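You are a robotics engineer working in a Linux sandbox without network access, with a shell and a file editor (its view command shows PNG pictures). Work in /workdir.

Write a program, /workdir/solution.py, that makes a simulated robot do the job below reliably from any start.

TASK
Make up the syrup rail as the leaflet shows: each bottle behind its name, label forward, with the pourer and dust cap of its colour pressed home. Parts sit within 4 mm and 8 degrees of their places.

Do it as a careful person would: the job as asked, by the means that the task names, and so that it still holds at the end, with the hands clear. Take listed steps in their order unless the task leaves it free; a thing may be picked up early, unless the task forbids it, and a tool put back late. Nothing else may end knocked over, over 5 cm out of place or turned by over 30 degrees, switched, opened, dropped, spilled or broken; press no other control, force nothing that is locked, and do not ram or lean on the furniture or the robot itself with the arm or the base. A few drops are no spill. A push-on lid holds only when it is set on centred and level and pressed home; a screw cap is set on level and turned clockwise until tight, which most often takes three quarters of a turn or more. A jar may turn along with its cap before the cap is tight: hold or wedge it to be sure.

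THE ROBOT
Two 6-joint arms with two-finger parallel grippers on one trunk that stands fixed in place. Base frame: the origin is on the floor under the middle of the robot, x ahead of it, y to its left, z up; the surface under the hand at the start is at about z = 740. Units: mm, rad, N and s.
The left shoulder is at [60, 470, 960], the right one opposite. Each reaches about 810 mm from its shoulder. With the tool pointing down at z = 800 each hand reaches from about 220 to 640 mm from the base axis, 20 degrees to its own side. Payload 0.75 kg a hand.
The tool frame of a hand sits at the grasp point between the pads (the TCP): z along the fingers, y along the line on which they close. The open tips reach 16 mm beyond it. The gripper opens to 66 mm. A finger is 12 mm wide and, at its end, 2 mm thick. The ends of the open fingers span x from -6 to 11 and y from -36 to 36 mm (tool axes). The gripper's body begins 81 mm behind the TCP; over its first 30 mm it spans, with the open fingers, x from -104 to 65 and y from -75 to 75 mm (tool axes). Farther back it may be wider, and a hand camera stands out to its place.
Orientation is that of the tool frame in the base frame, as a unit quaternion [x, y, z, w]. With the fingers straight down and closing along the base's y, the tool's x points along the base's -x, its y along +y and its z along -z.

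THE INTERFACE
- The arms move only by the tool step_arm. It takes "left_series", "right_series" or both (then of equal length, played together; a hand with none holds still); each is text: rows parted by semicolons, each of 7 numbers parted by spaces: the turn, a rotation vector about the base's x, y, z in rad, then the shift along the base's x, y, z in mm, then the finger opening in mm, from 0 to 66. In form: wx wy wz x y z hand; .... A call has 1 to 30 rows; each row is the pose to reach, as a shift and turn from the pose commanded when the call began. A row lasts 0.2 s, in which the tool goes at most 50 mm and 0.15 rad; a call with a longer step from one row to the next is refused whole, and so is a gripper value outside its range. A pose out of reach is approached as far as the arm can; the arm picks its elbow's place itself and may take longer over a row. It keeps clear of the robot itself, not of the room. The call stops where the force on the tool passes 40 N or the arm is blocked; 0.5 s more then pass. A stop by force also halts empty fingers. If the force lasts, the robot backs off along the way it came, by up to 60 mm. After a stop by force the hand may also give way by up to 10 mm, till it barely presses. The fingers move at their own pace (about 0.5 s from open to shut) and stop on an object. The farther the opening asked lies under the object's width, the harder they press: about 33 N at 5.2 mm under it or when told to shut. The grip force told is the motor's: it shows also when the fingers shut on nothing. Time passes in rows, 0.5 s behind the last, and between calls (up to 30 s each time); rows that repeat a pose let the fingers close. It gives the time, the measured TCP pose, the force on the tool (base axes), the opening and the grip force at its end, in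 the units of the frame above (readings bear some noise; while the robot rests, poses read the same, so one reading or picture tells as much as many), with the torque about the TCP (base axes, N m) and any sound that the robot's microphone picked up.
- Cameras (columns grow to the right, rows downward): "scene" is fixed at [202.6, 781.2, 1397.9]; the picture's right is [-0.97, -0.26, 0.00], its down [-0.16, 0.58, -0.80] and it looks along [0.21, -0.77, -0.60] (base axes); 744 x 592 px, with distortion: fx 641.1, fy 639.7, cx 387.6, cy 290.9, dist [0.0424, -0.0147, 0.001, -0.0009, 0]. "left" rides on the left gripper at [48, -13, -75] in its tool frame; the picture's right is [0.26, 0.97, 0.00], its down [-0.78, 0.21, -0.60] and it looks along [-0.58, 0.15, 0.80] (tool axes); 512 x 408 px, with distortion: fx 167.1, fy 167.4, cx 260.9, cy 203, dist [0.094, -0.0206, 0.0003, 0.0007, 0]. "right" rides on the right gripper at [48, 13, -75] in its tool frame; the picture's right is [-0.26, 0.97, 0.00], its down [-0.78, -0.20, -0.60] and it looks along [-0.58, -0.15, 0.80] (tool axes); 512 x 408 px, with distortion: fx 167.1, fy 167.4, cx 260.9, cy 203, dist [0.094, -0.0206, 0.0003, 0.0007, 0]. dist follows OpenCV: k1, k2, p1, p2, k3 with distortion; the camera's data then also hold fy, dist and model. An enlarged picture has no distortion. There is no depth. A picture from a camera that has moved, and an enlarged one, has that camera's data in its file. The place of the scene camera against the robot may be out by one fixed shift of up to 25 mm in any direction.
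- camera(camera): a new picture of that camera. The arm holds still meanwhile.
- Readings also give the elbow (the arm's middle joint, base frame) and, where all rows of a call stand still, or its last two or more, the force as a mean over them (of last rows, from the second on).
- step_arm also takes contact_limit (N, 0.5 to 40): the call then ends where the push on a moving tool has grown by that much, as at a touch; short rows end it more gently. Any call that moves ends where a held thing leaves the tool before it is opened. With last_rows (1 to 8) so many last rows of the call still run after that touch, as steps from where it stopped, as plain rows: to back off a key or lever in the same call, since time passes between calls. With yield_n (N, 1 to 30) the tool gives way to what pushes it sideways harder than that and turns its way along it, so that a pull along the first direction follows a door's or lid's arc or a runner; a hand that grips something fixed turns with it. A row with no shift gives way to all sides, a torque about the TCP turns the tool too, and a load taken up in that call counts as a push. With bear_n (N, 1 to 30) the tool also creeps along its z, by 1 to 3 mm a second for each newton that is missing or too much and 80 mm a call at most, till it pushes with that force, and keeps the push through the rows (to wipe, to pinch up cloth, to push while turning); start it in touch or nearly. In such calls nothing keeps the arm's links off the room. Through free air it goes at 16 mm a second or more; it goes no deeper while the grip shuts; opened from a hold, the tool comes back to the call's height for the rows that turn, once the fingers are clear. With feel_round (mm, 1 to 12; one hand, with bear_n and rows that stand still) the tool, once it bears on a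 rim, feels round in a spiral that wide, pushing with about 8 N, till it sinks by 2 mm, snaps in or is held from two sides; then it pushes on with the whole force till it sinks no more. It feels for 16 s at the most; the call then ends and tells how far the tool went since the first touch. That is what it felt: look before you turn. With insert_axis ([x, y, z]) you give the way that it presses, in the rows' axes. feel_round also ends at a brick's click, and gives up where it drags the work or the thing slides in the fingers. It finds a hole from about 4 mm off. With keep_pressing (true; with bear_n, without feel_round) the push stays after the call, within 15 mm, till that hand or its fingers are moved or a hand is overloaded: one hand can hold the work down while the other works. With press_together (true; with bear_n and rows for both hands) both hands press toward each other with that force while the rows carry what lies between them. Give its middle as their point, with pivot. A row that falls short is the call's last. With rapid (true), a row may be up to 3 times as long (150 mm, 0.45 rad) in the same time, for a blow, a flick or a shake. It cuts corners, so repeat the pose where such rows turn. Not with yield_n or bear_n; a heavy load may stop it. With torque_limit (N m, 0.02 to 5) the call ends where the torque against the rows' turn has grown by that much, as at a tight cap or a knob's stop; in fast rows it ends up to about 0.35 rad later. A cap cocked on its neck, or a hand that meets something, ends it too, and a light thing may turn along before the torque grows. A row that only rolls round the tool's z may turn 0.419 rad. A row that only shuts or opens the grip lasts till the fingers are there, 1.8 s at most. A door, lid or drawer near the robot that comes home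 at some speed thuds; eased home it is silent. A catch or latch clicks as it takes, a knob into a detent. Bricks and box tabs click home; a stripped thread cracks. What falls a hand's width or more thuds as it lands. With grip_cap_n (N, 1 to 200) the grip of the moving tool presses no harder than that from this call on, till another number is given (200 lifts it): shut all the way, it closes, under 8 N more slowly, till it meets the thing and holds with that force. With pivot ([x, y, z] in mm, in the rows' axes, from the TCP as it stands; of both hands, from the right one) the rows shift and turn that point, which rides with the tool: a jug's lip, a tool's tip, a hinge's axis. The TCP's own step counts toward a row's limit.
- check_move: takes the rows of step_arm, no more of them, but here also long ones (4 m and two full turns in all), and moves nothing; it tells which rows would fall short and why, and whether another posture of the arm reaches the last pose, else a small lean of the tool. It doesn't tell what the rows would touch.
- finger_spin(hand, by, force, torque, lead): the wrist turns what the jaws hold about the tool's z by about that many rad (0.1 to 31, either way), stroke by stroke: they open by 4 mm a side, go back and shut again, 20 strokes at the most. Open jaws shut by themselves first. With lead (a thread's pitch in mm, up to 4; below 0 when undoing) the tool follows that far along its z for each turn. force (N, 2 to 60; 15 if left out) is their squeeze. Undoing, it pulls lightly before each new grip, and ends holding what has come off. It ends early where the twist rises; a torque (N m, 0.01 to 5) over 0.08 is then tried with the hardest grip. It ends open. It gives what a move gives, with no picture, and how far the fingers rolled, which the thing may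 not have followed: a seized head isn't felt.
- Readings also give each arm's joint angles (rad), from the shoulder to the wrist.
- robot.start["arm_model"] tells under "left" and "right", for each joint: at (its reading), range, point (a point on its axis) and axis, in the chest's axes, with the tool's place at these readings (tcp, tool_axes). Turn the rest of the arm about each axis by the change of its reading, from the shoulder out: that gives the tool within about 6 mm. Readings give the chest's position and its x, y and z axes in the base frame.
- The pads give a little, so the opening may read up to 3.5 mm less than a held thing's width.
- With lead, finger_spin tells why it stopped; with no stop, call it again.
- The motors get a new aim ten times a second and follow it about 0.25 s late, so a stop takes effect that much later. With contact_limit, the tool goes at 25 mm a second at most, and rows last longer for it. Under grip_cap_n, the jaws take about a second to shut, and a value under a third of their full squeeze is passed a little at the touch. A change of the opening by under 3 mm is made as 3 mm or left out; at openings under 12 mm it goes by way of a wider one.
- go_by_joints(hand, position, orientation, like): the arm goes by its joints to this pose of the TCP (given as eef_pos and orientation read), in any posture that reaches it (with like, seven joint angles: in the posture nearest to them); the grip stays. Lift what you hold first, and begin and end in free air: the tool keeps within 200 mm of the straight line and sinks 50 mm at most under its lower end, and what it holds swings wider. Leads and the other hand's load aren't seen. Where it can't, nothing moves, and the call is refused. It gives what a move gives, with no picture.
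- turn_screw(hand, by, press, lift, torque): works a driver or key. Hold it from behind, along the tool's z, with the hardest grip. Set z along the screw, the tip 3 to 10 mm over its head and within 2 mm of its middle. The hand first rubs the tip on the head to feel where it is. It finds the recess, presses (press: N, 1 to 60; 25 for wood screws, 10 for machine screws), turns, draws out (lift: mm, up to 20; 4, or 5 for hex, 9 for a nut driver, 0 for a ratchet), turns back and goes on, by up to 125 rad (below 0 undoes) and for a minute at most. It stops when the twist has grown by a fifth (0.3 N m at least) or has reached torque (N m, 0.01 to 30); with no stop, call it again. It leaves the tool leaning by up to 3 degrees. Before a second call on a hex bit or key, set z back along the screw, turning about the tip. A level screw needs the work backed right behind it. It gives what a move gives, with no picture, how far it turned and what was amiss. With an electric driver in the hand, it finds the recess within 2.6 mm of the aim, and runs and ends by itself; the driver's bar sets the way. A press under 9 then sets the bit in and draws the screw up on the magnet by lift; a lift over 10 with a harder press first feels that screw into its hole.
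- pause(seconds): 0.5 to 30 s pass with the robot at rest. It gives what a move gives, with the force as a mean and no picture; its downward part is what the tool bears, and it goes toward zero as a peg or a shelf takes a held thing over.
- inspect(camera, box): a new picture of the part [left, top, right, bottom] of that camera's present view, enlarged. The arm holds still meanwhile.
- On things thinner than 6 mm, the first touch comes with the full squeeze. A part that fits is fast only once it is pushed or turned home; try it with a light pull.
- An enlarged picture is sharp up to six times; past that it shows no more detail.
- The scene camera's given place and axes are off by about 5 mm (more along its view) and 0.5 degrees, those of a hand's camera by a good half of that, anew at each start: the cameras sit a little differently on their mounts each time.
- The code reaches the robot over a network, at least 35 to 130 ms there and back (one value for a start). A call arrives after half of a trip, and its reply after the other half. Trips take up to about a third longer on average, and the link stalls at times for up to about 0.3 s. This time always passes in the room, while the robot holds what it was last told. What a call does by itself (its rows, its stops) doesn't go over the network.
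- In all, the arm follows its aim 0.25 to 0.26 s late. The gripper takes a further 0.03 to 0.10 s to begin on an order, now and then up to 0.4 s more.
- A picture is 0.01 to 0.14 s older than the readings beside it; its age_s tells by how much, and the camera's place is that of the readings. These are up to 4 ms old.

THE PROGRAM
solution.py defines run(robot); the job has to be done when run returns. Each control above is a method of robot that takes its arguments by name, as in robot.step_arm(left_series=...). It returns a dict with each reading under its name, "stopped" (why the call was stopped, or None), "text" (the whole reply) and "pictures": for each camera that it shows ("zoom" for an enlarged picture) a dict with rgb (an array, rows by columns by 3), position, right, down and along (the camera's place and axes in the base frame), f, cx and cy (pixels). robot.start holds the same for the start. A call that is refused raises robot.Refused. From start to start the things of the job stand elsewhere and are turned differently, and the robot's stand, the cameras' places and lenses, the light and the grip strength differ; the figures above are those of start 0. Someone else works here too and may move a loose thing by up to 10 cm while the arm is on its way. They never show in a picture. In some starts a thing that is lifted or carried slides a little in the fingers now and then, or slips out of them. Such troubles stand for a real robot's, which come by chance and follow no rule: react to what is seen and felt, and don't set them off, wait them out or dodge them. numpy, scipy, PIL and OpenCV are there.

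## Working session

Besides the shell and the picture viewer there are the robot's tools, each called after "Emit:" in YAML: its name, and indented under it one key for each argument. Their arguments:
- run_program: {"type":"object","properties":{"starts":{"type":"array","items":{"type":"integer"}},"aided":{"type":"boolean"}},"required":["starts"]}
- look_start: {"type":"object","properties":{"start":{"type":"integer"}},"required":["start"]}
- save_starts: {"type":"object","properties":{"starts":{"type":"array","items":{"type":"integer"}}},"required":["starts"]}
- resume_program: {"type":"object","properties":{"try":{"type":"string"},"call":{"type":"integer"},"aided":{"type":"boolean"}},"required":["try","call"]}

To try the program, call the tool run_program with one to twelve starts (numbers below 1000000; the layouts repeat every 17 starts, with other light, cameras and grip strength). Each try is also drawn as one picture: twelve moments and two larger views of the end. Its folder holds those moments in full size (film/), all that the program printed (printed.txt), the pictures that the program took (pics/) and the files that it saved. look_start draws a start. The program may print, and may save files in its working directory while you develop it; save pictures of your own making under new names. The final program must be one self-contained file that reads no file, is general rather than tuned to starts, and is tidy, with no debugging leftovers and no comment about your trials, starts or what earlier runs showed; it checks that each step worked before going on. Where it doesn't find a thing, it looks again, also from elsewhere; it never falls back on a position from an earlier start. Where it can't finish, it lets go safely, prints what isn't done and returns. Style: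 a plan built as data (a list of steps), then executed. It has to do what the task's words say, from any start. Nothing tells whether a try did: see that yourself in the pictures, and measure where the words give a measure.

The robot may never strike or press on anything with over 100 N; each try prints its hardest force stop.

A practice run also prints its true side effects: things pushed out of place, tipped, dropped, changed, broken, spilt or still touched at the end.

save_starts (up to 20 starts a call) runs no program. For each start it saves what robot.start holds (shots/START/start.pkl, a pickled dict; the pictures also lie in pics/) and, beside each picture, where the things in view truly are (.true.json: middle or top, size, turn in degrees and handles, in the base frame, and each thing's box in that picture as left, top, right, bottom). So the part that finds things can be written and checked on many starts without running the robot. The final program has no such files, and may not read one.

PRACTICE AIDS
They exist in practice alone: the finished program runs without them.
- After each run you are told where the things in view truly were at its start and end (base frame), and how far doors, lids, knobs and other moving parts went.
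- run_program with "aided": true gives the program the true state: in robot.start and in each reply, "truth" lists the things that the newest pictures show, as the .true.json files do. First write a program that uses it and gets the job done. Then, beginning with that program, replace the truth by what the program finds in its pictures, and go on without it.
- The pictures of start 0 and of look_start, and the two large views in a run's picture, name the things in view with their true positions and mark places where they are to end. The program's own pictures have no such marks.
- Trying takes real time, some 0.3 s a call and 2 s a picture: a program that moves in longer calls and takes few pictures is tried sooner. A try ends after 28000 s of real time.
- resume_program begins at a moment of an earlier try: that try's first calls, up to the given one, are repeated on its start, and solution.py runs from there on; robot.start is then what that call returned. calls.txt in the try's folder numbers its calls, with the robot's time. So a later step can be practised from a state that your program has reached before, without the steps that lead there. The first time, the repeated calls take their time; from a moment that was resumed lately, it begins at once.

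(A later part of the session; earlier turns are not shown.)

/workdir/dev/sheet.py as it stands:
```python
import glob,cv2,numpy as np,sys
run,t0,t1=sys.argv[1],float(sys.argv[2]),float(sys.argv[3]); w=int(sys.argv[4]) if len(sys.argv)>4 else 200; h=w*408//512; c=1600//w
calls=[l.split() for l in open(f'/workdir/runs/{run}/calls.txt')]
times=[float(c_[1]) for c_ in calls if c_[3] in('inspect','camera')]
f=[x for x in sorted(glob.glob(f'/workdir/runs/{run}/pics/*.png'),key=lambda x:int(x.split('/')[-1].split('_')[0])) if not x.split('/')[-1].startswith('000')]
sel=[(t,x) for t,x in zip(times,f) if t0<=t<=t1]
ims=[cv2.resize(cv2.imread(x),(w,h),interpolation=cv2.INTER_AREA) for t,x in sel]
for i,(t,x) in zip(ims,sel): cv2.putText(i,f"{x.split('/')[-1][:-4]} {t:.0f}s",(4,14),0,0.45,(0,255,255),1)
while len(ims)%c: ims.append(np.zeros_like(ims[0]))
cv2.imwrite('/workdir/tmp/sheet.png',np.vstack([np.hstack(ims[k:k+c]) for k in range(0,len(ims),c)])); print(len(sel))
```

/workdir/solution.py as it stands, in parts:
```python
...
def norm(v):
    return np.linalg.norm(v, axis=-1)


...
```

View /workdir/tmp/sheet.png

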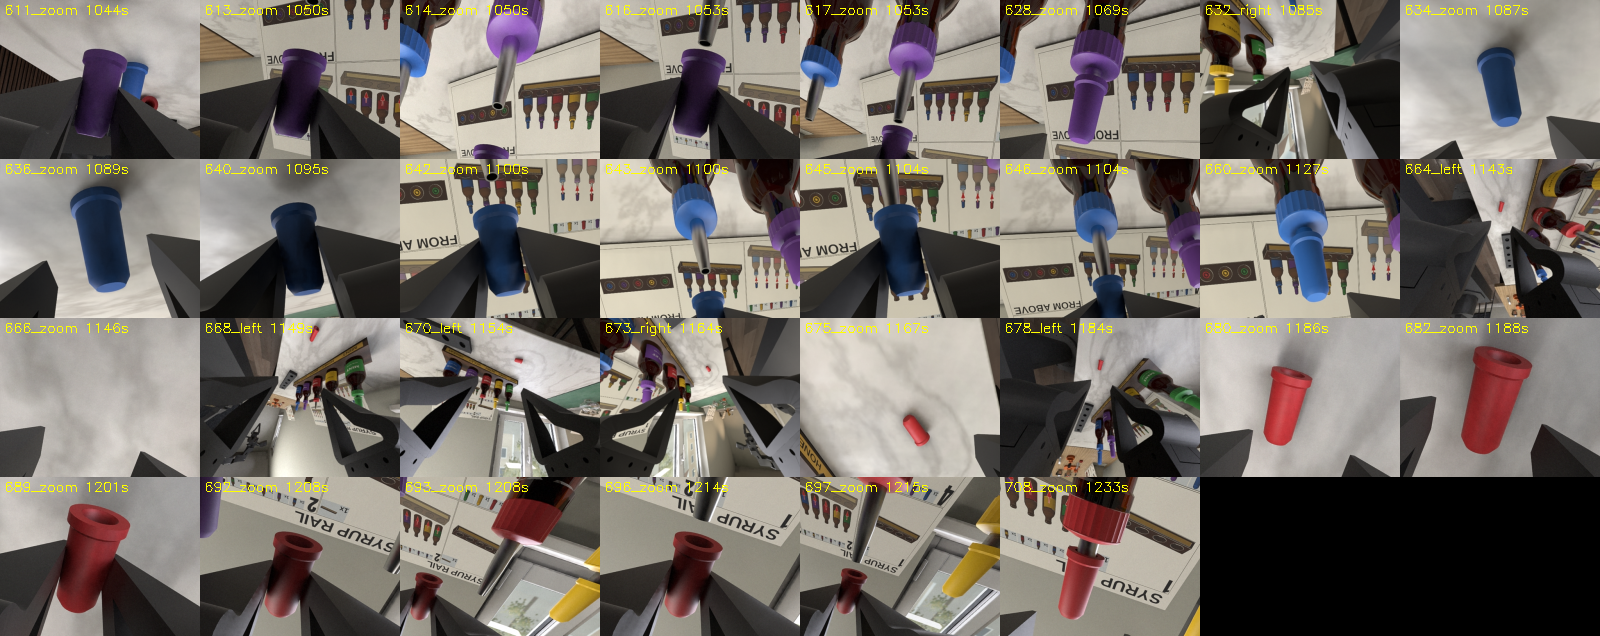

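Emit:
run_program:
  starts: [78,79,80,81,82,83,84,85,86,87,88,89]
  aided: false

```text
start 78: the program ran to its end; ended at 1262 s after 694 calls; force stops 0; side effects: none; picture: runs/035_start78/film.png
truly, at the start (base frame, mm): bottle rail middle [470.0, -75.0, 756.0], turned -105.0 degrees; mint bottle middle [399.0, -478.0, 810.0], turned -61.0 degrees; honey bottle middle [544.0, 194.0, 810.0], turned 76.0 degrees; berry bottle middle [516.0, -370.0, 810.0], turned 97.0 degrees; violet bottle middle [390.0, 274.0, 810.0], turned -35.0 degrees; orgeat bottle middle [410.0, 181.0, 810.0], turned -87.0 degrees; green pourer middle [330.0, -339.0, 779.0], turned -83.0 degrees; green dust cap middle [275.0, 103.0, 756.0], turned -64.0 degrees; yellow pourer middle [317.0, -103.0, 753.0], turned 149.0 degrees; yellow dust cap middle [344.0, 110.0, 756.0], turned -85.0 degrees; red pourer middle [336.0, -388.0, 779.0], turned -83.0 degrees; red dust cap middle [273.0, -29.0, 756.0], turned -65.0 degrees; purple pourer middle [318.0, -240.0, 779.0], turned -83.0 degrees; purple dust cap middle [271.0, 167.0, 756.0], turned -99.0 degrees; blue pourer middle [324.0, -289.0, 779.0], turned -83.0 degrees; blue dust cap middle [322.0, -33.0, 756.0], turned -88.0 degrees
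truly, at the end (base frame, mm): bottle rail middle [470.0, -75.0, 756.0], turned -105.0 degrees; mint bottle middle [508.0, 69.0, 820.0], turned -102.0 degrees; honey bottle middle [489.0, -4.0, 820.0], turned -103.0 degrees; berry bottle middle [470.0, -75.0, 820.0], turned -105.0 degrees; violet bottle middle [452.0, -146.0, 820.0], turned -105.0 degrees; orgeat bottle middle [432.0, -219.0, 820.0], turned -106.0 degrees; green pourer middle [508.0, 69.0, 904.0], turned 32.0 degrees; green dust cap middle [508.0, 69.0, 926.0], turned 11.0 degrees; yellow pourer middle [489.0, -4.0, 904.0], turned -179.0 degrees; yellow dust cap middle [489.0, -4.0, 926.0], turned -99.0 degrees; red pourer middle [470.0, -75.0, 904.0], turned 56.0 degrees; red dust cap middle [470.0, -75.0, 926.0], turned -111.0 degrees; purple pourer middle [452.0, -146.0, 904.0], turned -106.0 degrees; purple dust cap middle [452.0, -146.0, 926.0], turned -132.0 degrees; blue pourer middle [432.0, -219.0, 904.0], turned -121.0 degrees; blue dust cap middle [432.0, -219.0, 926.0], turned -75.0 degrees
Done: find the rail and measure the arms
Done: stand each bottle behind its name
Done: press the pourers into the bottles
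Done: press the dust caps onto the pourers
Done: look the rail over
Done: take the hands clear

start 79: the program ran to its end; ended at 1194 s after 649 calls; force stops 0; side effects: none; picture: runs/035_start79/film.png
truly, at the start (base frame, mm): bottle rail middle [479.0, -95.0, 756.0], turned -95.0 degrees; mint bottle middle [475.0, -383.0, 810.0], turned 49.0 degrees; honey bottle middle [602.0, 166.0, 810.0], turned -97.0 degrees; berry bottle middle [596.0, -293.0, 810.0], turned -107.0 degrees; violet bottle middle [499.0, 282.0, 810.0], turned -86.0 degrees; orgeat bottle middle [484.0, 183.0, 810.0], turned -105.0 degrees; green pourer middle [373.0, -287.0, 779.0], turned -90.0 degrees; green dust cap middle [334.0, 116.0, 748.0], turned 82.0 degrees; yellow pourer middle [373.0, -137.0, 779.0], turned -90.0 degrees; yellow dust cap middle [374.0, 110.0, 756.0], turned -108.0 degrees; red pourer middle [373.0, -337.0, 779.0], turned -90.0 degrees; red dust cap middle [385.0, -37.0, 748.0], turned 61.0 degrees; purple pourer middle [373.0, -187.0, 779.0], turned -90.0 degrees; purple dust cap middle [380.0, 178.0, 756.0], turned -93.0 degrees; blue pourer middle [373.0, -237.0, 779.0], turned -90.0 degrees; blue dust cap middle [336.0, -57.0, 756.0], turned -79.0 degrees
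truly, at the end (base frame, mm): bottle rail middle [479.0, -95.0, 756.0], turned -95.0 degrees; mint bottle middle [491.0, 52.0, 820.0], turned -95.0 degrees; honey bottle middle [485.0, -22.0, 820.0], turned -93.0 degrees; berry bottle middle [479.0, -94.0, 820.0], turned -95.0 degrees; violet bottle middle [473.0, -169.0, 820.0], turned -94.0 degrees; orgeat bottle middle [467.0, -242.0, 820.0], turned -96.0 degrees; green pourer middle [491.0, 52.0, 904.0], turned -19.0 degrees; green dust cap middle [491.0, 52.0, 926.0], turned -173.0 degrees; purple pourer middle [473.0, -169.0, 904.0], turned -65.0 degrees; purple dust cap middle [473.0, -169.0, 926.0], turned -128.0 degrees; blue pourer middle [467.0, -242.0, 904.0], turned -142.0 degrees; blue dust cap middle [467.0, -242.0, 926.0], turned -114.0 degrees; pourer block middle [371.0, -239.0, 749.0], turned -90.0 degrees
Done: find the rail and measure the arms
Done: stand each bottle behind its name
Done: press the pourers into the bottles
Done: press the dust caps onto the pourers
Done: look the rail over
Done: take the hands clear

start 80: the program ran to its end; ended at 1170 s after 635 calls; force stops 0; side effects: none; picture: runs/035_start80/film.png
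truly, at the start (base frame, mm): bottle rail middle [534.0, -101.0, 756.0], turned -98.0 degrees; mint bottle middle [601.0, -474.0, 810.0], turned -57.0 degrees; honey bottle middle [564.0, 171.0, 810.0], turned -130.0 degrees; berry bottle middle [588.0, -385.0, 810.0], turned -110.0 degrees; violet bottle middle [411.0, 303.0, 810.0], turned -41.0 degrees; orgeat bottle middle [453.0, 216.0, 810.0], turned 64.0 degrees; green pourer middle [373.0, -342.0, 779.0], turned -76.0 degrees; green dust cap middle [339.0, 96.0, 756.0], turned -97.0 degrees; yellow pourer middle [364.0, -91.0, 753.0], turned 159.0 degrees; yellow dust cap middle [341.0, 198.0, 756.0], turned -117.0 degrees; red pourer middle [385.0, -390.0, 779.0], turned -76.0 degrees; red dust cap middle [429.0, 45.0, 748.0], turned -22.0 degrees; purple pourer middle [350.0, -245.0, 779.0], turned -76.0 degrees; purple dust cap middle [471.0, 123.0, 756.0], turned -75.0 degrees; blue pourer middle [362.0, -293.0, 779.0], turned -76.0 degrees; blue dust cap middle [433.0, -12.0, 748.0], turned -157.0 degrees
truly, at the end (base frame, mm): bottle rail middle [534.0, -101.0, 756.0], turned -98.0 degrees; mint bottle middle [555.0, 46.0, 820.0], turned -97.0 degrees; honey bottle middle [545.0, -28.0, 820.0], turned -99.0 degrees; berry bottle middle [535.0, -102.0, 820.0], turned -99.0 degrees; violet bottle middle [523.0, -174.0, 820.0], turned -97.0 degrees; orgeat bottle middle [513.0, -247.0, 820.0], turned -100.0 degrees; green pourer middle [555.0, 46.0, 904.0], turned 67.0 degrees; green dust cap middle [555.0, 46.0, 926.0], turned 1.0 degrees; yellow pourer middle [545.0, -28.0, 904.0], turned -176.0 degrees; yellow dust cap middle [545.0, -28.0, 926.0], turned 5.0 degrees; red pourer middle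 [535.0, -102.0, 904.0], turned -129.0 degrees; red dust cap middle [535.0, -102.0, 926.0], turned 139.0 degrees; purple pourer middle [523.0, -174.0, 904.0], turned -129.0 degrees; purple dust cap middle [523.0, -174.0, 926.0], turned -129.0 degrees; blue pourer middle [513.0, -247.0, 904.0], turned 36.0 degrees; blue dust cap middle [513.0, -247.0, 926.0], turned -71.0 degrees
Done: find the rail and measure the arms
Done: stand each bottle behind its name
Done: press the pourers into the bottles
Done: press the dust caps onto the pourers
Done: look the rail over
Done: take the hands clear

start 81: the program ran to its end; ended at 1146 s after 649 calls; force stops 0; side effects: none; picture: runs/035_start81/film.png
truly, at the start (base frame, mm): bottle rail middle [575.0, -92.0, 756.0], turned -91.0 degrees; mint bottle middle [522.0, -412.0, 810.0], turned 37.0 degrees; honey bottle middle [589.0, 171.0, 810.0], turned -150.0 degrees; berry bottle middle [609.0, -370.0, 810.0], turned -129.0 degrees; violet bottle middle [437.0, 318.0, 810.0], turned 28.0 degrees; orgeat bottle middle [484.0, 221.0, 810.0], turned -62.0 degrees; green pourer middle [412.0, -344.0, 779.0], turned -102.0 degrees; green dust cap middle [501.0, 113.0, 756.0], turned -100.0 degrees; yellow pourer middle [451.0, -99.0, 753.0], turned 165.0 degrees; yellow dust cap middle [442.0, 111.0, 748.0], turned 4.0 degrees; red pourer middle [402.0, -393.0, 779.0], turned -102.0 degrees; red dust cap middle [419.0, -28.0, 748.0], turned 28.0 degrees; purple pourer middle [432.0, -246.0, 779.0], turned -102.0 degrees; purple dust cap middle [506.0, 56.0, 756.0], turned -119.0 degrees; blue pourer middle [422.0, -295.0, 779.0], turned -102.0 degrees; blue dust cap middle [466.0, -33.0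, 756.0], turned -86.0 degrees
truly, at the end (base frame, mm): bottle rail middle [576.0, -92.0, 756.0], turned -91.0 degrees; mint bottle middle [578.0, 56.0, 820.0], turned -94.0 degrees; honey bottle middle [578.0, -18.0, 820.0], turned -93.0 degrees; berry bottle middle [576.0, -92.0, 820.0], turned -93.0 degrees; violet bottle middle [574.0, -166.0, 820.0], turned -93.0 degrees; orgeat bottle middle [572.0, -241.0, 820.0], turned -92.0 degrees; green pourer middle [578.0, 56.0, 904.0], turned 14.0 degrees; green dust cap middle [578.0, 56.0, 926.0], turned -150.0 degrees; yellow pourer middle [578.0, -18.0, 904.0], turned -170.0 degrees; yellow dust cap middle [578.0, -18.0, 926.0], turned 163.0 degrees; red pourer middle [576.0, -92.0, 904.0], turned 43.0 degrees; red dust cap middle [576.0, -92.0, 926.0], turned 162.0 degrees; purple pourer middle [574.0, -166.0, 904.0], turned 12.0 degrees; purple dust cap middle [574.0, -166.0, 926.0], turned -137.0 degrees; blue pourer middle [572.0, -241.0, 904.0], turned -138.0 degrees; blue dust cap middle [572.0, -241.0, 926.0], turned -134.0 degrees
Done: find the rail and measure the arms
Done: stand each bottle behind its name
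Done: press the pourers into the bottles
Done: press the dust caps onto the pourers
Done: look the rail over
Done: take the hands clear

start 82: the program ran to its end; ended at 1234 s after 694 calls; force stops 0; side effects: none; picture: runs/035_start82/film.png
truly, at the start (base frame, mm): bottle rail middle [543.0, -104.0, 756.0], turned -87.0 degrees; mint bottle middle [448.0, -452.0, 810.0], turned -42.0 degrees; honey bottle middle [551.0, 155.0, 810.0], turned 58.0 degrees; berry bottle middle [629.0, -355.0, 810.0], turned -126.0 degrees; violet bottle middle [453.0, 314.0, 810.0], turned -60.0 degrees; orgeat bottle middle [429.0, 113.0, 810.0], turned 162.0 degrees; green pourer middle [424.0, -303.0, 779.0], turned -95.0 degrees; green dust cap middle [325.0, -27.0, 756.0], turned -88.0 degrees; yellow pourer middle [436.0, -154.0, 779.0], turned -95.0 degrees; yellow dust cap middle [445.0, 200.0, 756.0], turned -124.0 degrees; red pourer middle [420.0, -353.0, 779.0], turned -95.0 degrees; red dust cap middle [364.0, -84.0, 756.0], turned -107.0 degrees; purple pourer middle [432.0, -203.0, 779.0], turned -95.0 degrees; purple dust cap middle [424.0, 37.0, 748.0], turned 53.0 degrees; blue pourer middle [428.0, -253.0, 779.0], turned -95.0 degrees; blue dust cap middle [450.0, -58.0, 756.0], turned -80.0 degrees
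truly, at the end (base frame, mm): bottle rail middle [543.0, -104.0, 756.0], turned -87.0 degrees; mint bottle middle [536.0, 44.0, 820.0], turned -87.0 degrees; honey bottle middle [539.0, -30.0, 820.0], turned -90.0 degrees; berry bottle middle [542.0, -104.0, 820.0], turned -89.0 degrees; violet bottle middle [547.0, -177.0, 820.0], turned -87.0 degrees; orgeat bottle middle [550.0, -251.0, 820.0], turned -87.0 degrees; green pourer middle [536.0, 44.0, 904.0], turned 4.0 degrees; green dust cap middle [536.0, 44.0, 926.0], turned -86.0 degrees; yellow pourer middle [539.0, -30.0, 904.0], turned -26.0 degrees; yellow dust cap middle [539.0, -30.0, 926.0], turned -46.0 degrees; red pourer middle [542.0, -104.0, 904.0], turned 169.0 degrees; red dust cap middle [542.0, -104.0, 926.0], turned -164.0 degrees; purple pourer middle [547.0, -177.0, 904.0], turned -136.0 degrees; purple dust cap middle [547.0, -177.0, 926.0], turned 169.0 degrees; blue pourer middle [550.0, -251.0, 904.0], turned -146.0 degrees; blue dust cap middle [550.0, -251.0, 926.0], turned -91.0 degrees
Done: find the rail and measure the arms
Trouble: the right arm stopped: stopped in row 4 (right hand): the held thing left the tool; the commanded pose is now the measured one.
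Done: stand each bottle behind its name
Done: press the pourers into the bottles
Done: press the dust caps onto the pourers
Done: look the rail over
Done: take the hands clear

start 83: the program ran to its end; ended at 1193 s after 665 calls; force stops 1, the hardest at 40 N; side effects: none; picture: runs/035_start83/film.png
truly, at the start (base frame, mm): bottle rail middle [534.0, -141.0, 756.0], turned -105.0 degrees; mint bottle middle [560.0, -474.0, 810.0], turned -68.0 degrees; honey bottle middle [559.0, 159.0, 810.0], turned 60.0 degrees; berry bottle middle [697.0, -380.0, 810.0], turned 110.0 degrees; violet bottle middle [531.0, 265.0, 810.0], turned 7.0 degrees; orgeat bottle middle [466.0, 142.0, 810.0], turned -41.0 degrees; green pourer middle [364.0, -298.0, 779.0], turned -91.0 degrees; green dust cap middle [410.0, 20.0, 748.0], turned 135.0 degrees; yellow pourer middle [367.0, -148.0, 779.0], turned -91.0 degrees; yellow dust cap middle [381.0, 184.0, 756.0], turned -101.0 degrees; red pourer middle [364.0, -348.0, 779.0], turned -91.0 degrees; red dust cap middle [367.0, -83.0, 756.0], turned -117.0 degrees; purple pourer middle [366.0, -198.0, 779.0], turned -91.0 degrees; purple dust cap middle [340.0, 113.0, 756.0], turned -100.0 degrees; blue pourer middle [365.0, -248.0, 779.0], turned -91.0 degrees; blue dust cap middle [411.0, -41.0, 756.0], turned -53.0 degrees
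truly, at the end (base frame, mm): bottle rail middle [534.0, -141.0, 756.0], turned -105.0 degrees; mint bottle middle [572.0, 2.0, 820.0], turned -104.0 degrees; honey bottle middle [553.0, -69.0, 820.0], turned -105.0 degrees; berry bottle middle [535.0, -141.0, 820.0], turned -104.0 degrees; violet bottle middle [517.0, -212.0, 820.0], turned -105.0 degrees; orgeat bottle middle [498.0, -284.0, 820.0], turned -107.0 degrees; green pourer middle [572.0, 2.0, 904.0], turned -15.0 degrees; green dust cap middle [572.0, 2.0, 926.0], turned 105.0 degrees; yellow pourer middle [553.0, -69.0, 904.0], turned 16.0 degrees; yellow dust cap middle [553.0, -69.0, 926.0], turned -10.0 degrees; red pourer middle [535.0, -141.0, 904.0], turned -133.0 degrees; red dust cap middle [535.0, -141.0, 926.0], turned -146.0 degrees; purple pourer middle [517.0, -212.0, 904.0], turned -135.0 degrees; purple dust cap middle [517.0, -212.0, 926.0], turned -130.0 degrees; blue pourer middle [498.0, -284.0, 904.0], turned -134.0 degrees; blue dust cap middle [498.0, -284.0, 926.0], turned -83.0 degrees
Done: find the rail and measure the arms
Done: stand each bottle behind its name
Done: press the pourers into the bottles
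Done: press the dust caps onto the pourers
Done: look the rail over
Done: take the hands clear

start 84: the program ran to its end; ended at 1067 s after 616 calls; force stops 0; side effects: none; picture: runs/035_start84/film.png
truly, at the start (base frame, mm): bottle rail middle [458.0, -50.0, 756.0], turned -80.0 degrees; mint bottle middle [434.0, -306.0, 810.0], turned -157.0 degrees; honey bottle middle [632.0, 170.0, 810.0], turned -152.0 degrees; berry bottle middle [520.0, -339.0, 810.0], turned -127.0 degrees; violet bottle middle [463.0, 334.0, 810.0], turned -78.0 degrees; orgeat bottle middle [401.0, 214.0, 810.0], turned -146.0 degrees; green pourer middle [338.0, -302.0, 779.0], turned -90.0 degrees; green dust cap middle [286.0, 148.0, 756.0], turned -94.0 degrees; yellow pourer middle [338.0, -152.0, 779.0], turned -90.0 degrees; yellow dust cap middle [280.0, 280.0, 756.0], turned -56.0 degrees; red pourer middle [338.0, -352.0, 779.0], turned -90.0 degrees; red dust cap middle [282.0, -7.0, 756.0], turned -92.0 degrees; purple pourer middle [338.0, -202.0, 779.0], turned -90.0 degrees; purple dust cap middle [359.0, 286.0, 748.0], turned 117.0 degrees; blue pourer middle [338.0, -252.0, 779.0], turned -90.0 degrees; blue dust cap middle [330.0, 31.0, 748.0], turned -164.0 degrees
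truly, at the end (base frame, mm): bottle rail middle [458.0, -50.0, 756.0], turned -80.0 degrees; mint bottle middle [431.0, 96.0, 820.0], turned -79.0 degrees; berry bottle middle [458.0, -50.0, 820.0], turned -80.0 degrees; violet bottle middle [471.0, -123.0, 820.0], turned -81.0 degrees; orgeat bottle middle [484.0, -195.0, 820.0], turned -80.0 degrees; purple pourer middle [471.0, -123.0, 904.0], turned -126.0 degrees; purple dust cap middle [471.0, -123.0, 926.0], turned 156.0 degrees; blue pourer middle [484.0, -195.0, 904.0], turned -123.0 degrees; blue dust cap middle [484.0, -195.0, 926.0], turned -91.0 degrees; pourer block middle [336.0, -252.0, 749.0], turned -90.0 degrees; rubber seal middle [355.0, 765.0, 755.0], turned -90.0 degrees; water globe middle [500.0, 770.0, 795.0], turned -90.0 degrees
Done: find the rail and measure the arms
Done: stand each bottle behind its name
Done: press the pourers into the bottles
Done: press the dust caps onto the pourers
Done: look the rail over
Done: take the hands clear

start 85: the program ran to its end; ended at 1168 s after 650 calls; force stops 0; side effects: none; picture: runs/035_start85/film.png
truly, at the start (base frame, mm): bottle rail middle [503.0, 85.0, 756.0], turned -95.0 degrees; mint bottle middle [489.0, -303.0, 810.0], turned 22.0 degrees; honey bottle middle [581.0, 351.0, 810.0], turned -153.0 degrees; berry bottle middle [626.0, -230.0, 810.0], turned -98.0 degrees; violet bottle middle [474.0, 462.0, 810.0], turned -86.0 degrees; orgeat bottle middle [454.0, 326.0, 810.0], turned 103.0 degrees; green pourer middle [340.0, -170.0, 779.0], turned -91.0 degrees; green dust cap middle [366.0, 260.0, 756.0], turned -95.0 degrees; yellow pourer middle [343.0, -20.0, 779.0], turned -91.0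 degrees; yellow dust cap middle [325.0, 330.0, 756.0], turned -94.0 degrees; red pourer middle [339.0, -220.0, 779.0], turned -91.0 degrees; red dust cap middle [390.0, 52.0, 748.0], turned 13.0 degrees; purple pourer middle [342.0, -70.0, 779.0], turned -91.0 degrees; purple dust cap middle [383.0, 298.0, 756.0], turned -94.0 degrees; blue pourer middle [341.0, -120.0, 779.0], turned -91.0 degrees; blue dust cap middle [344.0, 200.0, 756.0], turned -88.0 degrees
truly, at the end (base frame, mm): bottle rail middle [504.0, 85.0, 756.0], turned -95.0 degrees; mint bottle middle [516.0, 232.0, 820.0], turned -95.0 degrees; honey bottle middle [510.0, 158.0, 820.0], turned -95.0 degrees; berry bottle middle [504.0, 84.0, 820.0], turned -97.0 degrees; violet bottle middle [498.0, 10.0, 820.0], turned -96.0 degrees; orgeat bottle middle [491.0, -62.0, 820.0], turned -95.0 degrees; yellow pourer middle [510.0, 158.0, 904.0], turned -65.0 degrees; yellow dust cap middle [510.0, 158.0, 926.0], turned -174.0 degrees; red pourer middle [504.0, 84.0, 904.0], turned 159.0 degrees; red dust cap middle [504.0, 84.0, 926.0], turned 156.0 degrees; purple pourer middle [498.0, 10.0, 904.0], turned -80.0 degrees; purple dust cap middle [498.0, 10.0, 926.0], turned 7.0 degrees; blue pourer middle [491.0, -62.0, 904.0], turned 25.0 degrees; blue dust cap middle [491.0, -62.0, 926.0], turned 146.0 degrees; ring arm middle [381.0, -770.0, 753.0], turned -170.0 degrees
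Done: find the rail and measure the arms
Done: stand each bottle behind its name
Done: press the pourers into the bottles
Done: press the dust caps onto the pourers
Done: look the rail over
Done: take the hands clear

start 86: the program ran to its end; ended at 1240 s after 667 calls; force stops 0; side effects: none; picture: runs/035_start86/film.png
truly, at the start (base frame, mm): bottle rail middle [572.0, -42.0, 756.0], turned -76.0 degrees; mint bottle middle [664.0, -422.0, 810.0], turned -43.0 degrees; honey bottle middle [693.0, 209.0, 810.0], turned -144.0 degrees; berry bottle middle [529.0, -309.0, 810.0], turned -129.0 degrees; violet bottle middle [582.0, 288.0, 810.0], turned -111.0 degrees; orgeat bottle middle [575.0, 205.0, 810.0], turned -91.0 degrees; green pourer middle [407.0, -295.0, 779.0], turned -90.0 degrees; green dust cap middle [517.0, 198.0, 756.0], turned -67.0 degrees; yellow pourer middle [404.0, -69.0, 753.0], turned -132.0 degrees; yellow dust cap middle [470.0, 307.0, 756.0], turned -63.0 degrees; red pourer middle [407.0, -345.0, 779.0], turned -90.0 degrees; red dust cap middle [380.0, 12.0, 748.0], turned -156.0 degrees; purple pourer middle [406.0, -195.0, 779.0], turned -90.0 degrees; purple dust cap middle [446.0, 239.0, 756.0], turned -89.0 degrees; blue pourer middle [407.0, -245.0, 779.0], turned -90.0 degrees; blue dust cap middle [436.0, 110.0, 756.0], turned -111.0 degrees
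truly, at the end (base frame, mm): bottle rail middle [572.0, -42.0, 756.0], turned -76.0 degrees; mint bottle middle [536.0, 101.0, 820.0], turned -77.0 degrees; honey bottle middle [554.0, 30.0, 820.0], turned -75.0 degrees; berry bottle middle [571.0, -42.0, 820.0], turned -74.0 degrees; violet bottle middle [590.0, -114.0, 820.0], turned -77.0 degrees; orgeat bottle middle [608.0, -186.0, 820.0], turned -77.0 degrees; green pourer middle [536.0, 101.0, 904.0], turned 29.0 degrees; green dust cap middle [536.0, 101.0, 926.0], turned -37.0 degrees; yellow pourer middle [554.0, 30.0, 904.0], turned -150.0 degrees; yellow dust cap middle [554.0, 30.0, 926.0], turned 41.0 degrees; red pourer middle [571.0, -42.0, 904.0], turned 165.0 degrees; red dust cap middle [571.0, -42.0, 926.0], turned 177.0 degrees; purple pourer middle [590.0, -114.0, 904.0], turned -137.0 degrees; purple dust cap middle [590.0, -114.0, 926.0], turned -136.0 degrees; blue pourer middle [608.0, -186.0, 904.0], turned 29.0 degrees; blue dust cap middle [608.0, -186.0, 926.0], turned -128.0 degrees
Done: find the rail and measure the arms
Done: stand each bottle behind its name
Done: press the pourers into the bottles
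Done: press the dust caps onto the pourers
Done: look the rail over
Done: take the hands clear

start 87: the program ran to its end; ended at 1246 s after 689 calls; force stops 0; side effects: none; picture: runs/035_start87/film.png
truly, at the start (base frame, mm): bottle rail middle [538.0, -28.0, 756.0], turned -85.0 degrees; mint bottle middle [454.0, -420.0, 810.0], turned -11.0 degrees; honey bottle middle [595.0, 218.0, 810.0], turned -39.0 degrees; berry bottle middle [672.0, -300.0, 810.0], turned -125.0 degrees; violet bottle middle [433.0, 332.0, 810.0], turned -90.0 degrees; orgeat bottle middle [501.0, 254.0, 810.0], turned -4.0 degrees; green pourer middle [389.0, -234.0, 779.0], turned -95.0 degrees; green dust cap middle [449.0, 80.0, 756.0], turned -93.0 degrees; yellow pourer middle [402.0, -85.0, 779.0], turned -95.0 degrees; yellow dust cap middle [407.0, 279.0, 756.0], turned -83.0 degrees; red pourer middle [384.0, -284.0, 779.0], turned -95.0 degrees; red dust cap middle [429.0, -3.0, 756.0], turned -89.0 degrees; purple pourer middle [398.0, -135.0, 779.0], turned -95.0 degrees; purple dust cap middle [428.0, 210.0, 748.0], turned -111.0 degrees; blue pourer middle [393.0, -185.0, 779.0], turned -95.0 degrees; blue dust cap middle [438.0, 137.0, 756.0], turned -124.0 degrees
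truly, at the end (base frame, mm): bottle rail middle [538.0, -28.0, 756.0], turned -85.0 degrees; mint bottle middle [526.0, 119.0, 820.0], turned -86.0 degrees; honey bottle middle [531.0, 46.0, 820.0], turned -85.0 degrees; berry bottle middle [538.0, -28.0, 820.0], turned -85.0 degrees; violet bottle middle [545.0, -102.0, 820.0], turned -84.0 degrees; orgeat bottle middle [552.0, -175.0, 820.0], turned -87.0 degrees; green pourer middle [526.0, 119.0, 904.0], turned -41.0 degrees; green dust cap middle [526.0, 119.0, 926.0], turned -134.0 degrees; yellow pourer middle [531.0, 46.0, 904.0], turned -70.0 degrees; yellow dust cap middle [531.0, 46.0, 926.0], turned 11.0 degrees; red pourer middle [538.0, -28.0, 904.0], turned 154.0 degrees; red dust cap middle [538.0, -28.0, 926.0], turned -70.0 degrees; purple pourer middle [545.0, -102.0, 904.0], turned 170.0 degrees; purple dust cap middle [545.0, -102.0, 926.0], turned 159.0 degrees; blue pourer middle [552.0, -175.0, 904.0], turned -132.0 degrees; blue dust cap middle [552.0, -175.0, 926.0], turned -165.0 degrees
Done: find the rail and measure the arms
Done: stand each bottle behind its name
Done: press the pourers into the bottles
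Done: press the dust caps onto the pourers
Done: look the rail over
Done: take the hands clear

start 88: the program ran to its end; ended at 1277 s after 689 calls; force stops 0; side effects: none; picture: runs/035_start88/film.png
truly, at the start (base frame, mm): bottle rail middle [549.0, 3.0, 756.0], turned -94.0 degrees; mint bottle middle [477.0, -353.0, 810.0], turned -68.0 degrees; honey bottle middle [598.0, 260.0, 810.0], turned -125.0 degrees; berry bottle middle [667.0, -221.0, 810.0], turned -165.0 degrees; violet bottle middle [602.0, 369.0, 810.0], turned -78.0 degrees; orgeat bottle middle [500.0, 307.0, 810.0], turned -103.0 degrees; green pourer middle [428.0, -206.0, 779.0], turned -88.0 degrees; green dust cap middle [463.0, 158.0, 756.0], turned -128.0 degrees; yellow pourer middle [421.0, -56.0, 779.0], turned -88.0 degrees; yellow dust cap middle [479.0, 247.0, 756.0], turned -113.0 degrees; red pourer middle [430.0, -256.0, 779.0], turned -88.0 degrees; red dust cap middle [400.0, 15.0, 748.0], turned -134.0 degrees; purple pourer middle [423.0, -106.0, 779.0], turned -88.0 degrees; purple dust cap middle [429.0, 262.0, 748.0], turned 114.0 degrees; blue pourer middle [426.0, -156.0, 779.0], turned -88.0 degrees; blue dust cap middle [369.0, 141.0, 756.0], turned -86.0 degrees
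truly, at the end (base frame, mm): bottle rail middle [549.0, 3.0, 756.0], turned -94.0 degrees; mint bottle middle [559.0, 150.0, 820.0], turned -93.0 degrees; honey bottle middle [554.0, 76.0, 820.0], turned -97.0 degrees; berry bottle middle [549.0, 2.0, 820.0], turned -94.0 degrees; violet bottle middle [543.0, -72.0, 820.0], turned -93.0 degrees; orgeat bottle middle [539.0, -145.0, 820.0], turned -93.0 degrees; green pourer middle [559.0, 150.0, 904.0], turned -46.0 degrees; green dust cap middle [559.0, 150.0, 926.0], turned -161.0 degrees; yellow pourer middle [554.0, 76.0, 904.0], turned -64.0 degrees; yellow dust cap middle [554.0, 76.0, 926.0], turned -163.0 degrees; red pourer middle [549.0, 2.0, 904.0], turned 160.0 degrees; red dust cap middle [549.0, 2.0, 926.0], turned -172.0 degrees; purple pourer middle [543.0, -72.0, 904.0], turned -154.0 degrees; purple dust cap middle [543.0, -72.0, 926.0], turned 141.0 degrees; blue pourer middle [539.0, -145.0, 904.0], turned -138.0 degrees; blue dust cap middle [539.0, -145.0, 926.0], turned -135.0 degrees
Done: find the rail and measure the arms
Done: stand each bottle behind its name
Done: press the pourers into the bottles
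Done: press the dust caps onto the pourers
Done: look the rail over
Done: take the hands clear

start 89: the program ran to its end; ended at 1118 s after 619 calls; force stops 0; side effects: none; picture: runs/035_start89/film.png
truly, at the start (base frame, mm): bottle rail middle [504.0, -25.0, 756.0], turned -104.0 degrees; mint bottle middle [469.0, -435.0, 810.0], turned -133.0 degrees; honey bottle middle [679.0, 207.0, 810.0], turned -129.0 degrees; berry bottle middle [525.0, -338.0, 810.0], turned -104.0 degrees; violet bottle middle [618.0, 321.0, 810.0], turned -53.0 degrees; orgeat bottle middle [458.0, 254.0, 810.0], turned 122.0 degrees; green pourer middle [373.0, -270.0, 779.0], turned -93.0 degrees; green dust cap middle [327.0, 123.0, 756.0], turned -66.0 degrees; yellow pourer middle [380.0, -120.0, 779.0], turned -93.0 degrees; yellow dust cap middle [395.0, 260.0, 756.0], turned -119.0 degrees; red pourer middle [370.0, -320.0, 779.0], turned -93.0 degrees; red dust cap middle [380.0, 20.0, 748.0], turned -115.0 degrees; purple pourer middle [378.0, -170.0, 779.0], turned -93.0 degrees; purple dust cap middle [392.0, 181.0, 756.0], turned -84.0 degrees; blue pourer middle [375.0, -220.0, 779.0], turned -93.0 degrees; blue dust cap middle [387.0, 113.0, 756.0], turned -108.0 degrees
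truly, at the end (base frame, mm): bottle rail middle [505.0, -25.0, 756.0], turned -104.0 degrees; mint bottle middle [541.0, 118.0, 820.0], turned -102.0 degrees; honey bottle middle [523.0, 45.0, 820.0], turned -106.0 degrees; berry bottle middle [505.0, -26.0, 820.0], turned -104.0 degrees; violet bottle middle [487.0, -98.0, 820.0], turned -104.0 degrees; orgeat bottle middle [470.0, -169.0, 820.0], turned -104.0 degrees; green pourer middle [541.0, 118.0, 904.0], turned 49.0 degrees; green dust cap middle [541.0, 118.0, 926.0], turned -139.0 degrees; yellow pourer middle [523.0, 45.0, 904.0], turned -90.0 degrees; yellow dust cap middle [523.0, 45.0, 926.0], turned 136.0 degrees; red pourer middle [505.0, -26.0, 904.0], turned 62.0 degrees; red dust cap middle [505.0, -26.0, 926.0], turned 170.0 degrees; purple pourer middle [487.0, -98.0, 904.0], turned -104.0 degrees; purple dust cap middle [487.0, -98.0, 926.0], turned -7.0 degrees; blue pourer middle [470.0, -169.0, 904.0], turned -135.0 degrees; blue dust cap middle [470.0, -169.0, 926.0], turned -138.0 degrees
Done: find the rail and measure the arms
Done: stand each bottle behind its name
Done: press the pourers into the bottles
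Done: press the dust caps onto the pourers
Done: look the rail over
Done: take the hands clear
```

```bash
cd /workdir && python3 - <<'E'
import glob,cv2,numpy as np
rows=[]
for s in (79,84,85):
    f=sorted(glob.glob(f'runs/035_start{s}/pics/*.png'))[-18:]
    ims=[cv2.resize(cv2.imread(x),(300,239),interpolation=cv2.INTER_AREA) for x in f]
    for i,x in zip(ims,f): cv2.putText(i,f"{s}: "+x.split('/')[-1][:3],(4,16),0,0.5,(0,255,255),1)
    cv2.imwrite(f'tmp/end{s}.png',np.vstack([np.hstack(ims[k:k+6]) for k in range(0,18,6)]))
D={78:((470,-75,-105),[(508,69,-102),(489,-4,-103),(470,-75,-105),(452,-146,-105),(432,-219,-106)]),
79:((479,-95,-95),[(491,52,-95),(485,-22,-93),(479,-94,-95),(473,-169,-94),(467,-242,-96)]),
80:((534,-101,-98),[(555,46,-97),(545,-28,-99),(535,-102,-99),(523,-174,-97),(513,-247,-100)]),
81:((576,-92,-91),[(578,56,-94),(578,-18,-93),(576,-92,-93),(574,-166,-93),(572,-241,-92)]),
82:((543,-104,-87),[(536,44,-87),(539,-30,-90),(542,-104,-89),(547,-177,-87),(550,-251,-87)]),
83:((534,-141,-105),[(572,2,-104),(553,-69,-105),(535,-141,-104),(517,-212,-105),(498,-284,-107)]),
84:((458,-50,-80),[(431,96,-79),None,(458,-50,-80),(471,-123,-81),(484,-195,-80)]),
85:((504,85,-95),[(516,232,-95),(510,158,-95),(504,84,-97),(498,10,-96),(491,-62,-95)]),
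86:((572,-42,-76),[(536,101,-77),(554,30,-75),(571,-42,-74),(590,-114,-77),(608,-186,-77)]),
87:((538,-28,-85),[(526,119,-86),(531,46,-85),(538,-28,-85),(545,-102,-84),(552,-175,-87)]),
88:((549,3,-94),[(559,150,-93),(554,76,-97),(549,2,-94),(543,-72,-93),(539,-145,-93)]),
89:((505,-25,-104),[(541,118,-102),(523,45,-106),(505,-26,-104),(487,-98,-104),(470,-169,-104)])}
for s,((x,y,a),B) in D.items():
    e=np.array([np.cos(np.radians(a)),np.sin(np.radians(a))])
    print(s,[b and round(float(np.linalg.norm(np.array(b[:2])-[x,y]-e*74*(k-2))),1) for k,b in enumerate(B)],[b and b[2]-a for b in B])
E
md5sum solution.py runs/034_start66/solution.py runs/035_start89/solution.py
```

```text
78 [1.1, 0.5, 0.0, 1.2, 1.1] [3, 2, 0, 0, -1]
79 [1.0, 0.8, 1.0, 0.5, 1.0] [0, 2, 0, 1, -1]
80 [0.6, 0.8, 1.4, 0.8, 0.7] [1, -1, -1, 1, -2]
81 [0.6, 0.7, 0.0, 0.7, 1.7] [-3, -2, -2, -2, -1]
82 [0.8, 0.2, 1.0, 0.9, 1.1] [0, -3, -2, 0, 0]
83 [0.3, 0.5, 1.0, 2.2, 2.3] [1, 0, 1, 0, -2]
84 [1.3, None, 0.0, 0.2, 0.8] [1, None, 0, -1, 0]
85 [1.0, 0.8, 1.0, 1.4, 0.4] [0, 0, -2, -1, 0]
86 [0.6, 0.2, 1.0, 0.2, 0.4] [-1, 1, 2, -1, -1]
87 [1.0, 0.6, 0.0, 0.6, 1.2] [-1, 0, 0, 1, -2]
88 [0.7, 0.8, 1.0, 1.4, 0.5] [1, -3, 0, 1, 1]
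89 [0.6, 1.8, 1.0, 1.2, 0.9] [2, -2, 0, 0, 0]
4e337b86b706a80e8c94364062e966be  solution.py
4e337b86b706a80e8c94364062e966be  runs/034_start66/solution.py
4e337b86b706a80e8c94364062e966be  runs/035_start89/solution.py
```

View /workdir/tmp/end79.png

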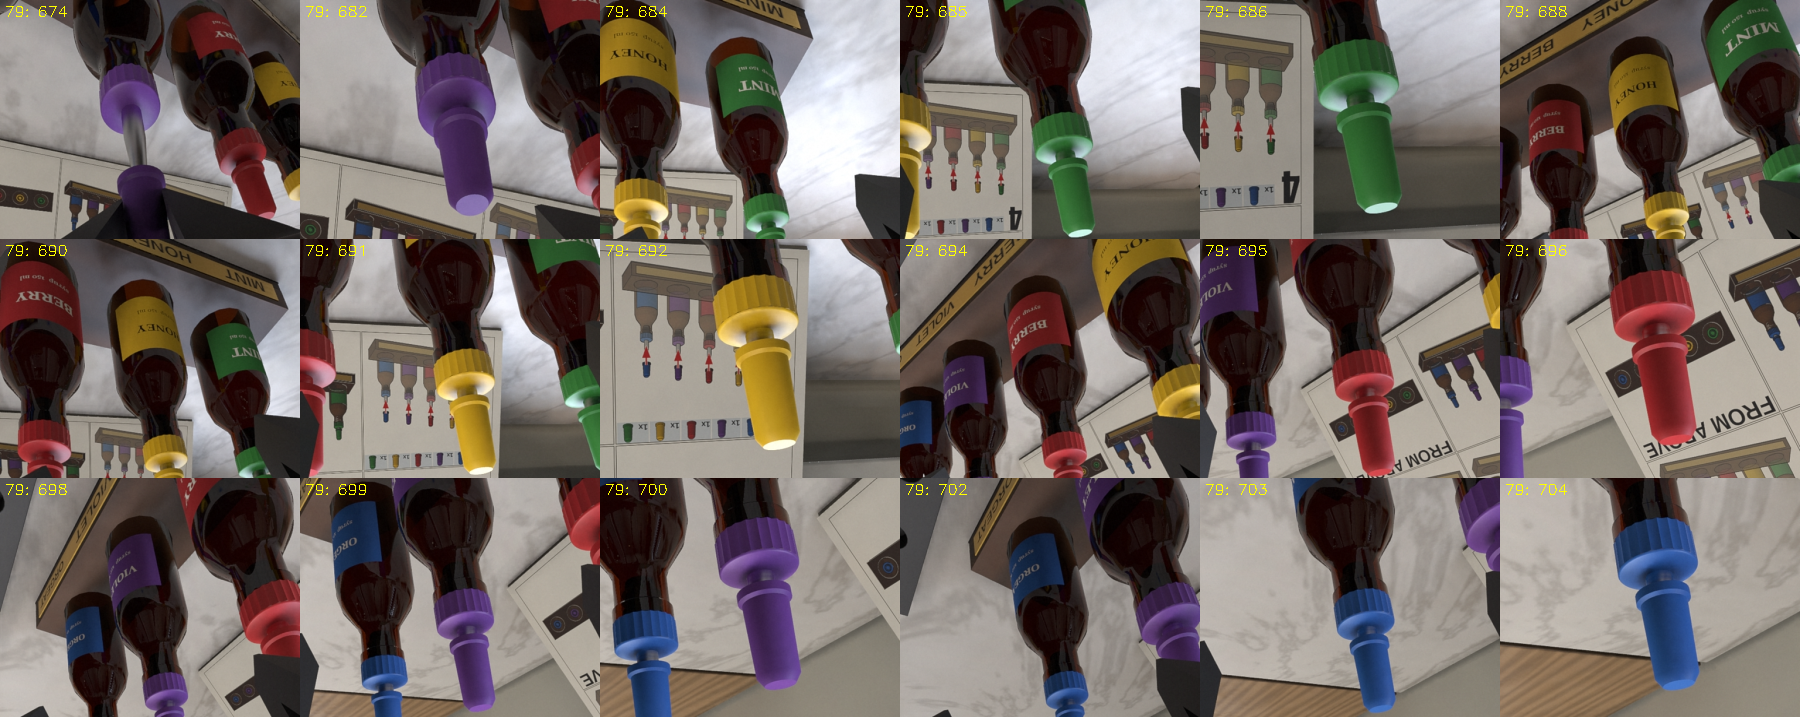

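View /workdir/tmp/end84.png

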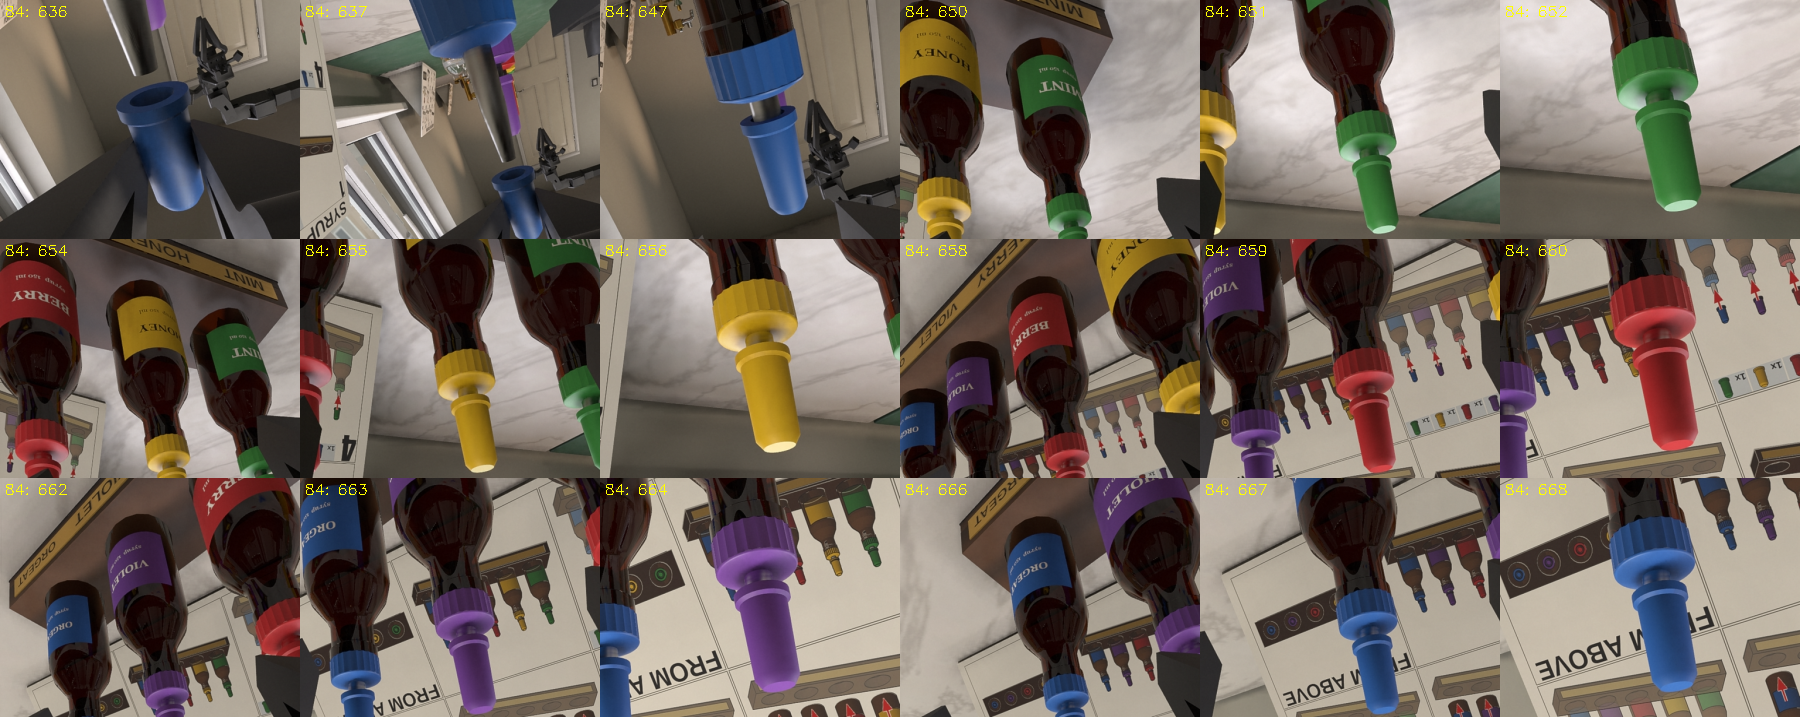

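View /workdir/tmp/end85.png

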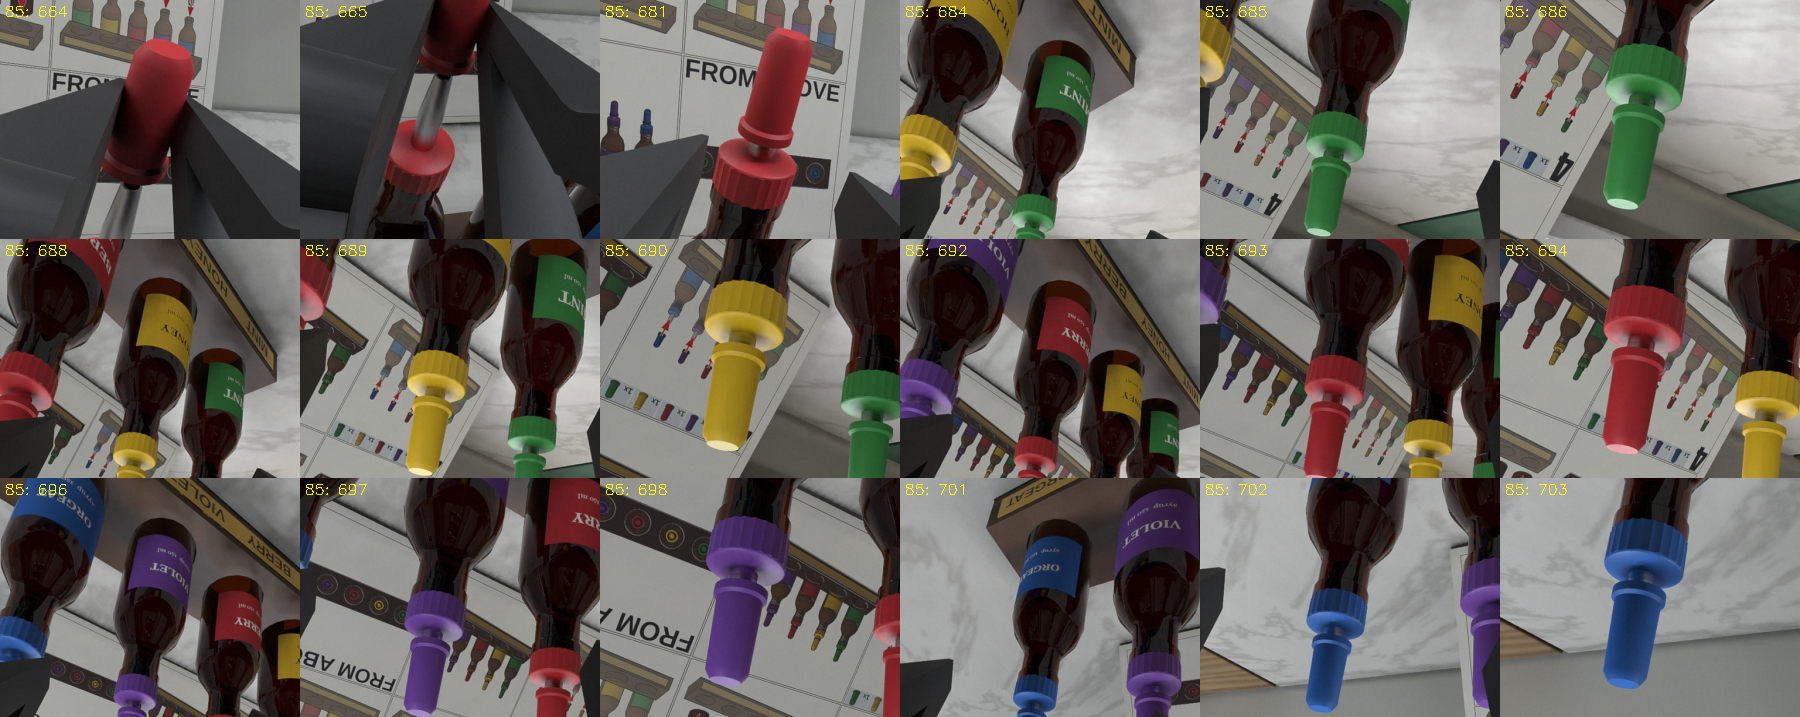

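```bash
cd /workdir && python3 dev/sheet.py 035_start82 170 640 160
```

```text
80
```

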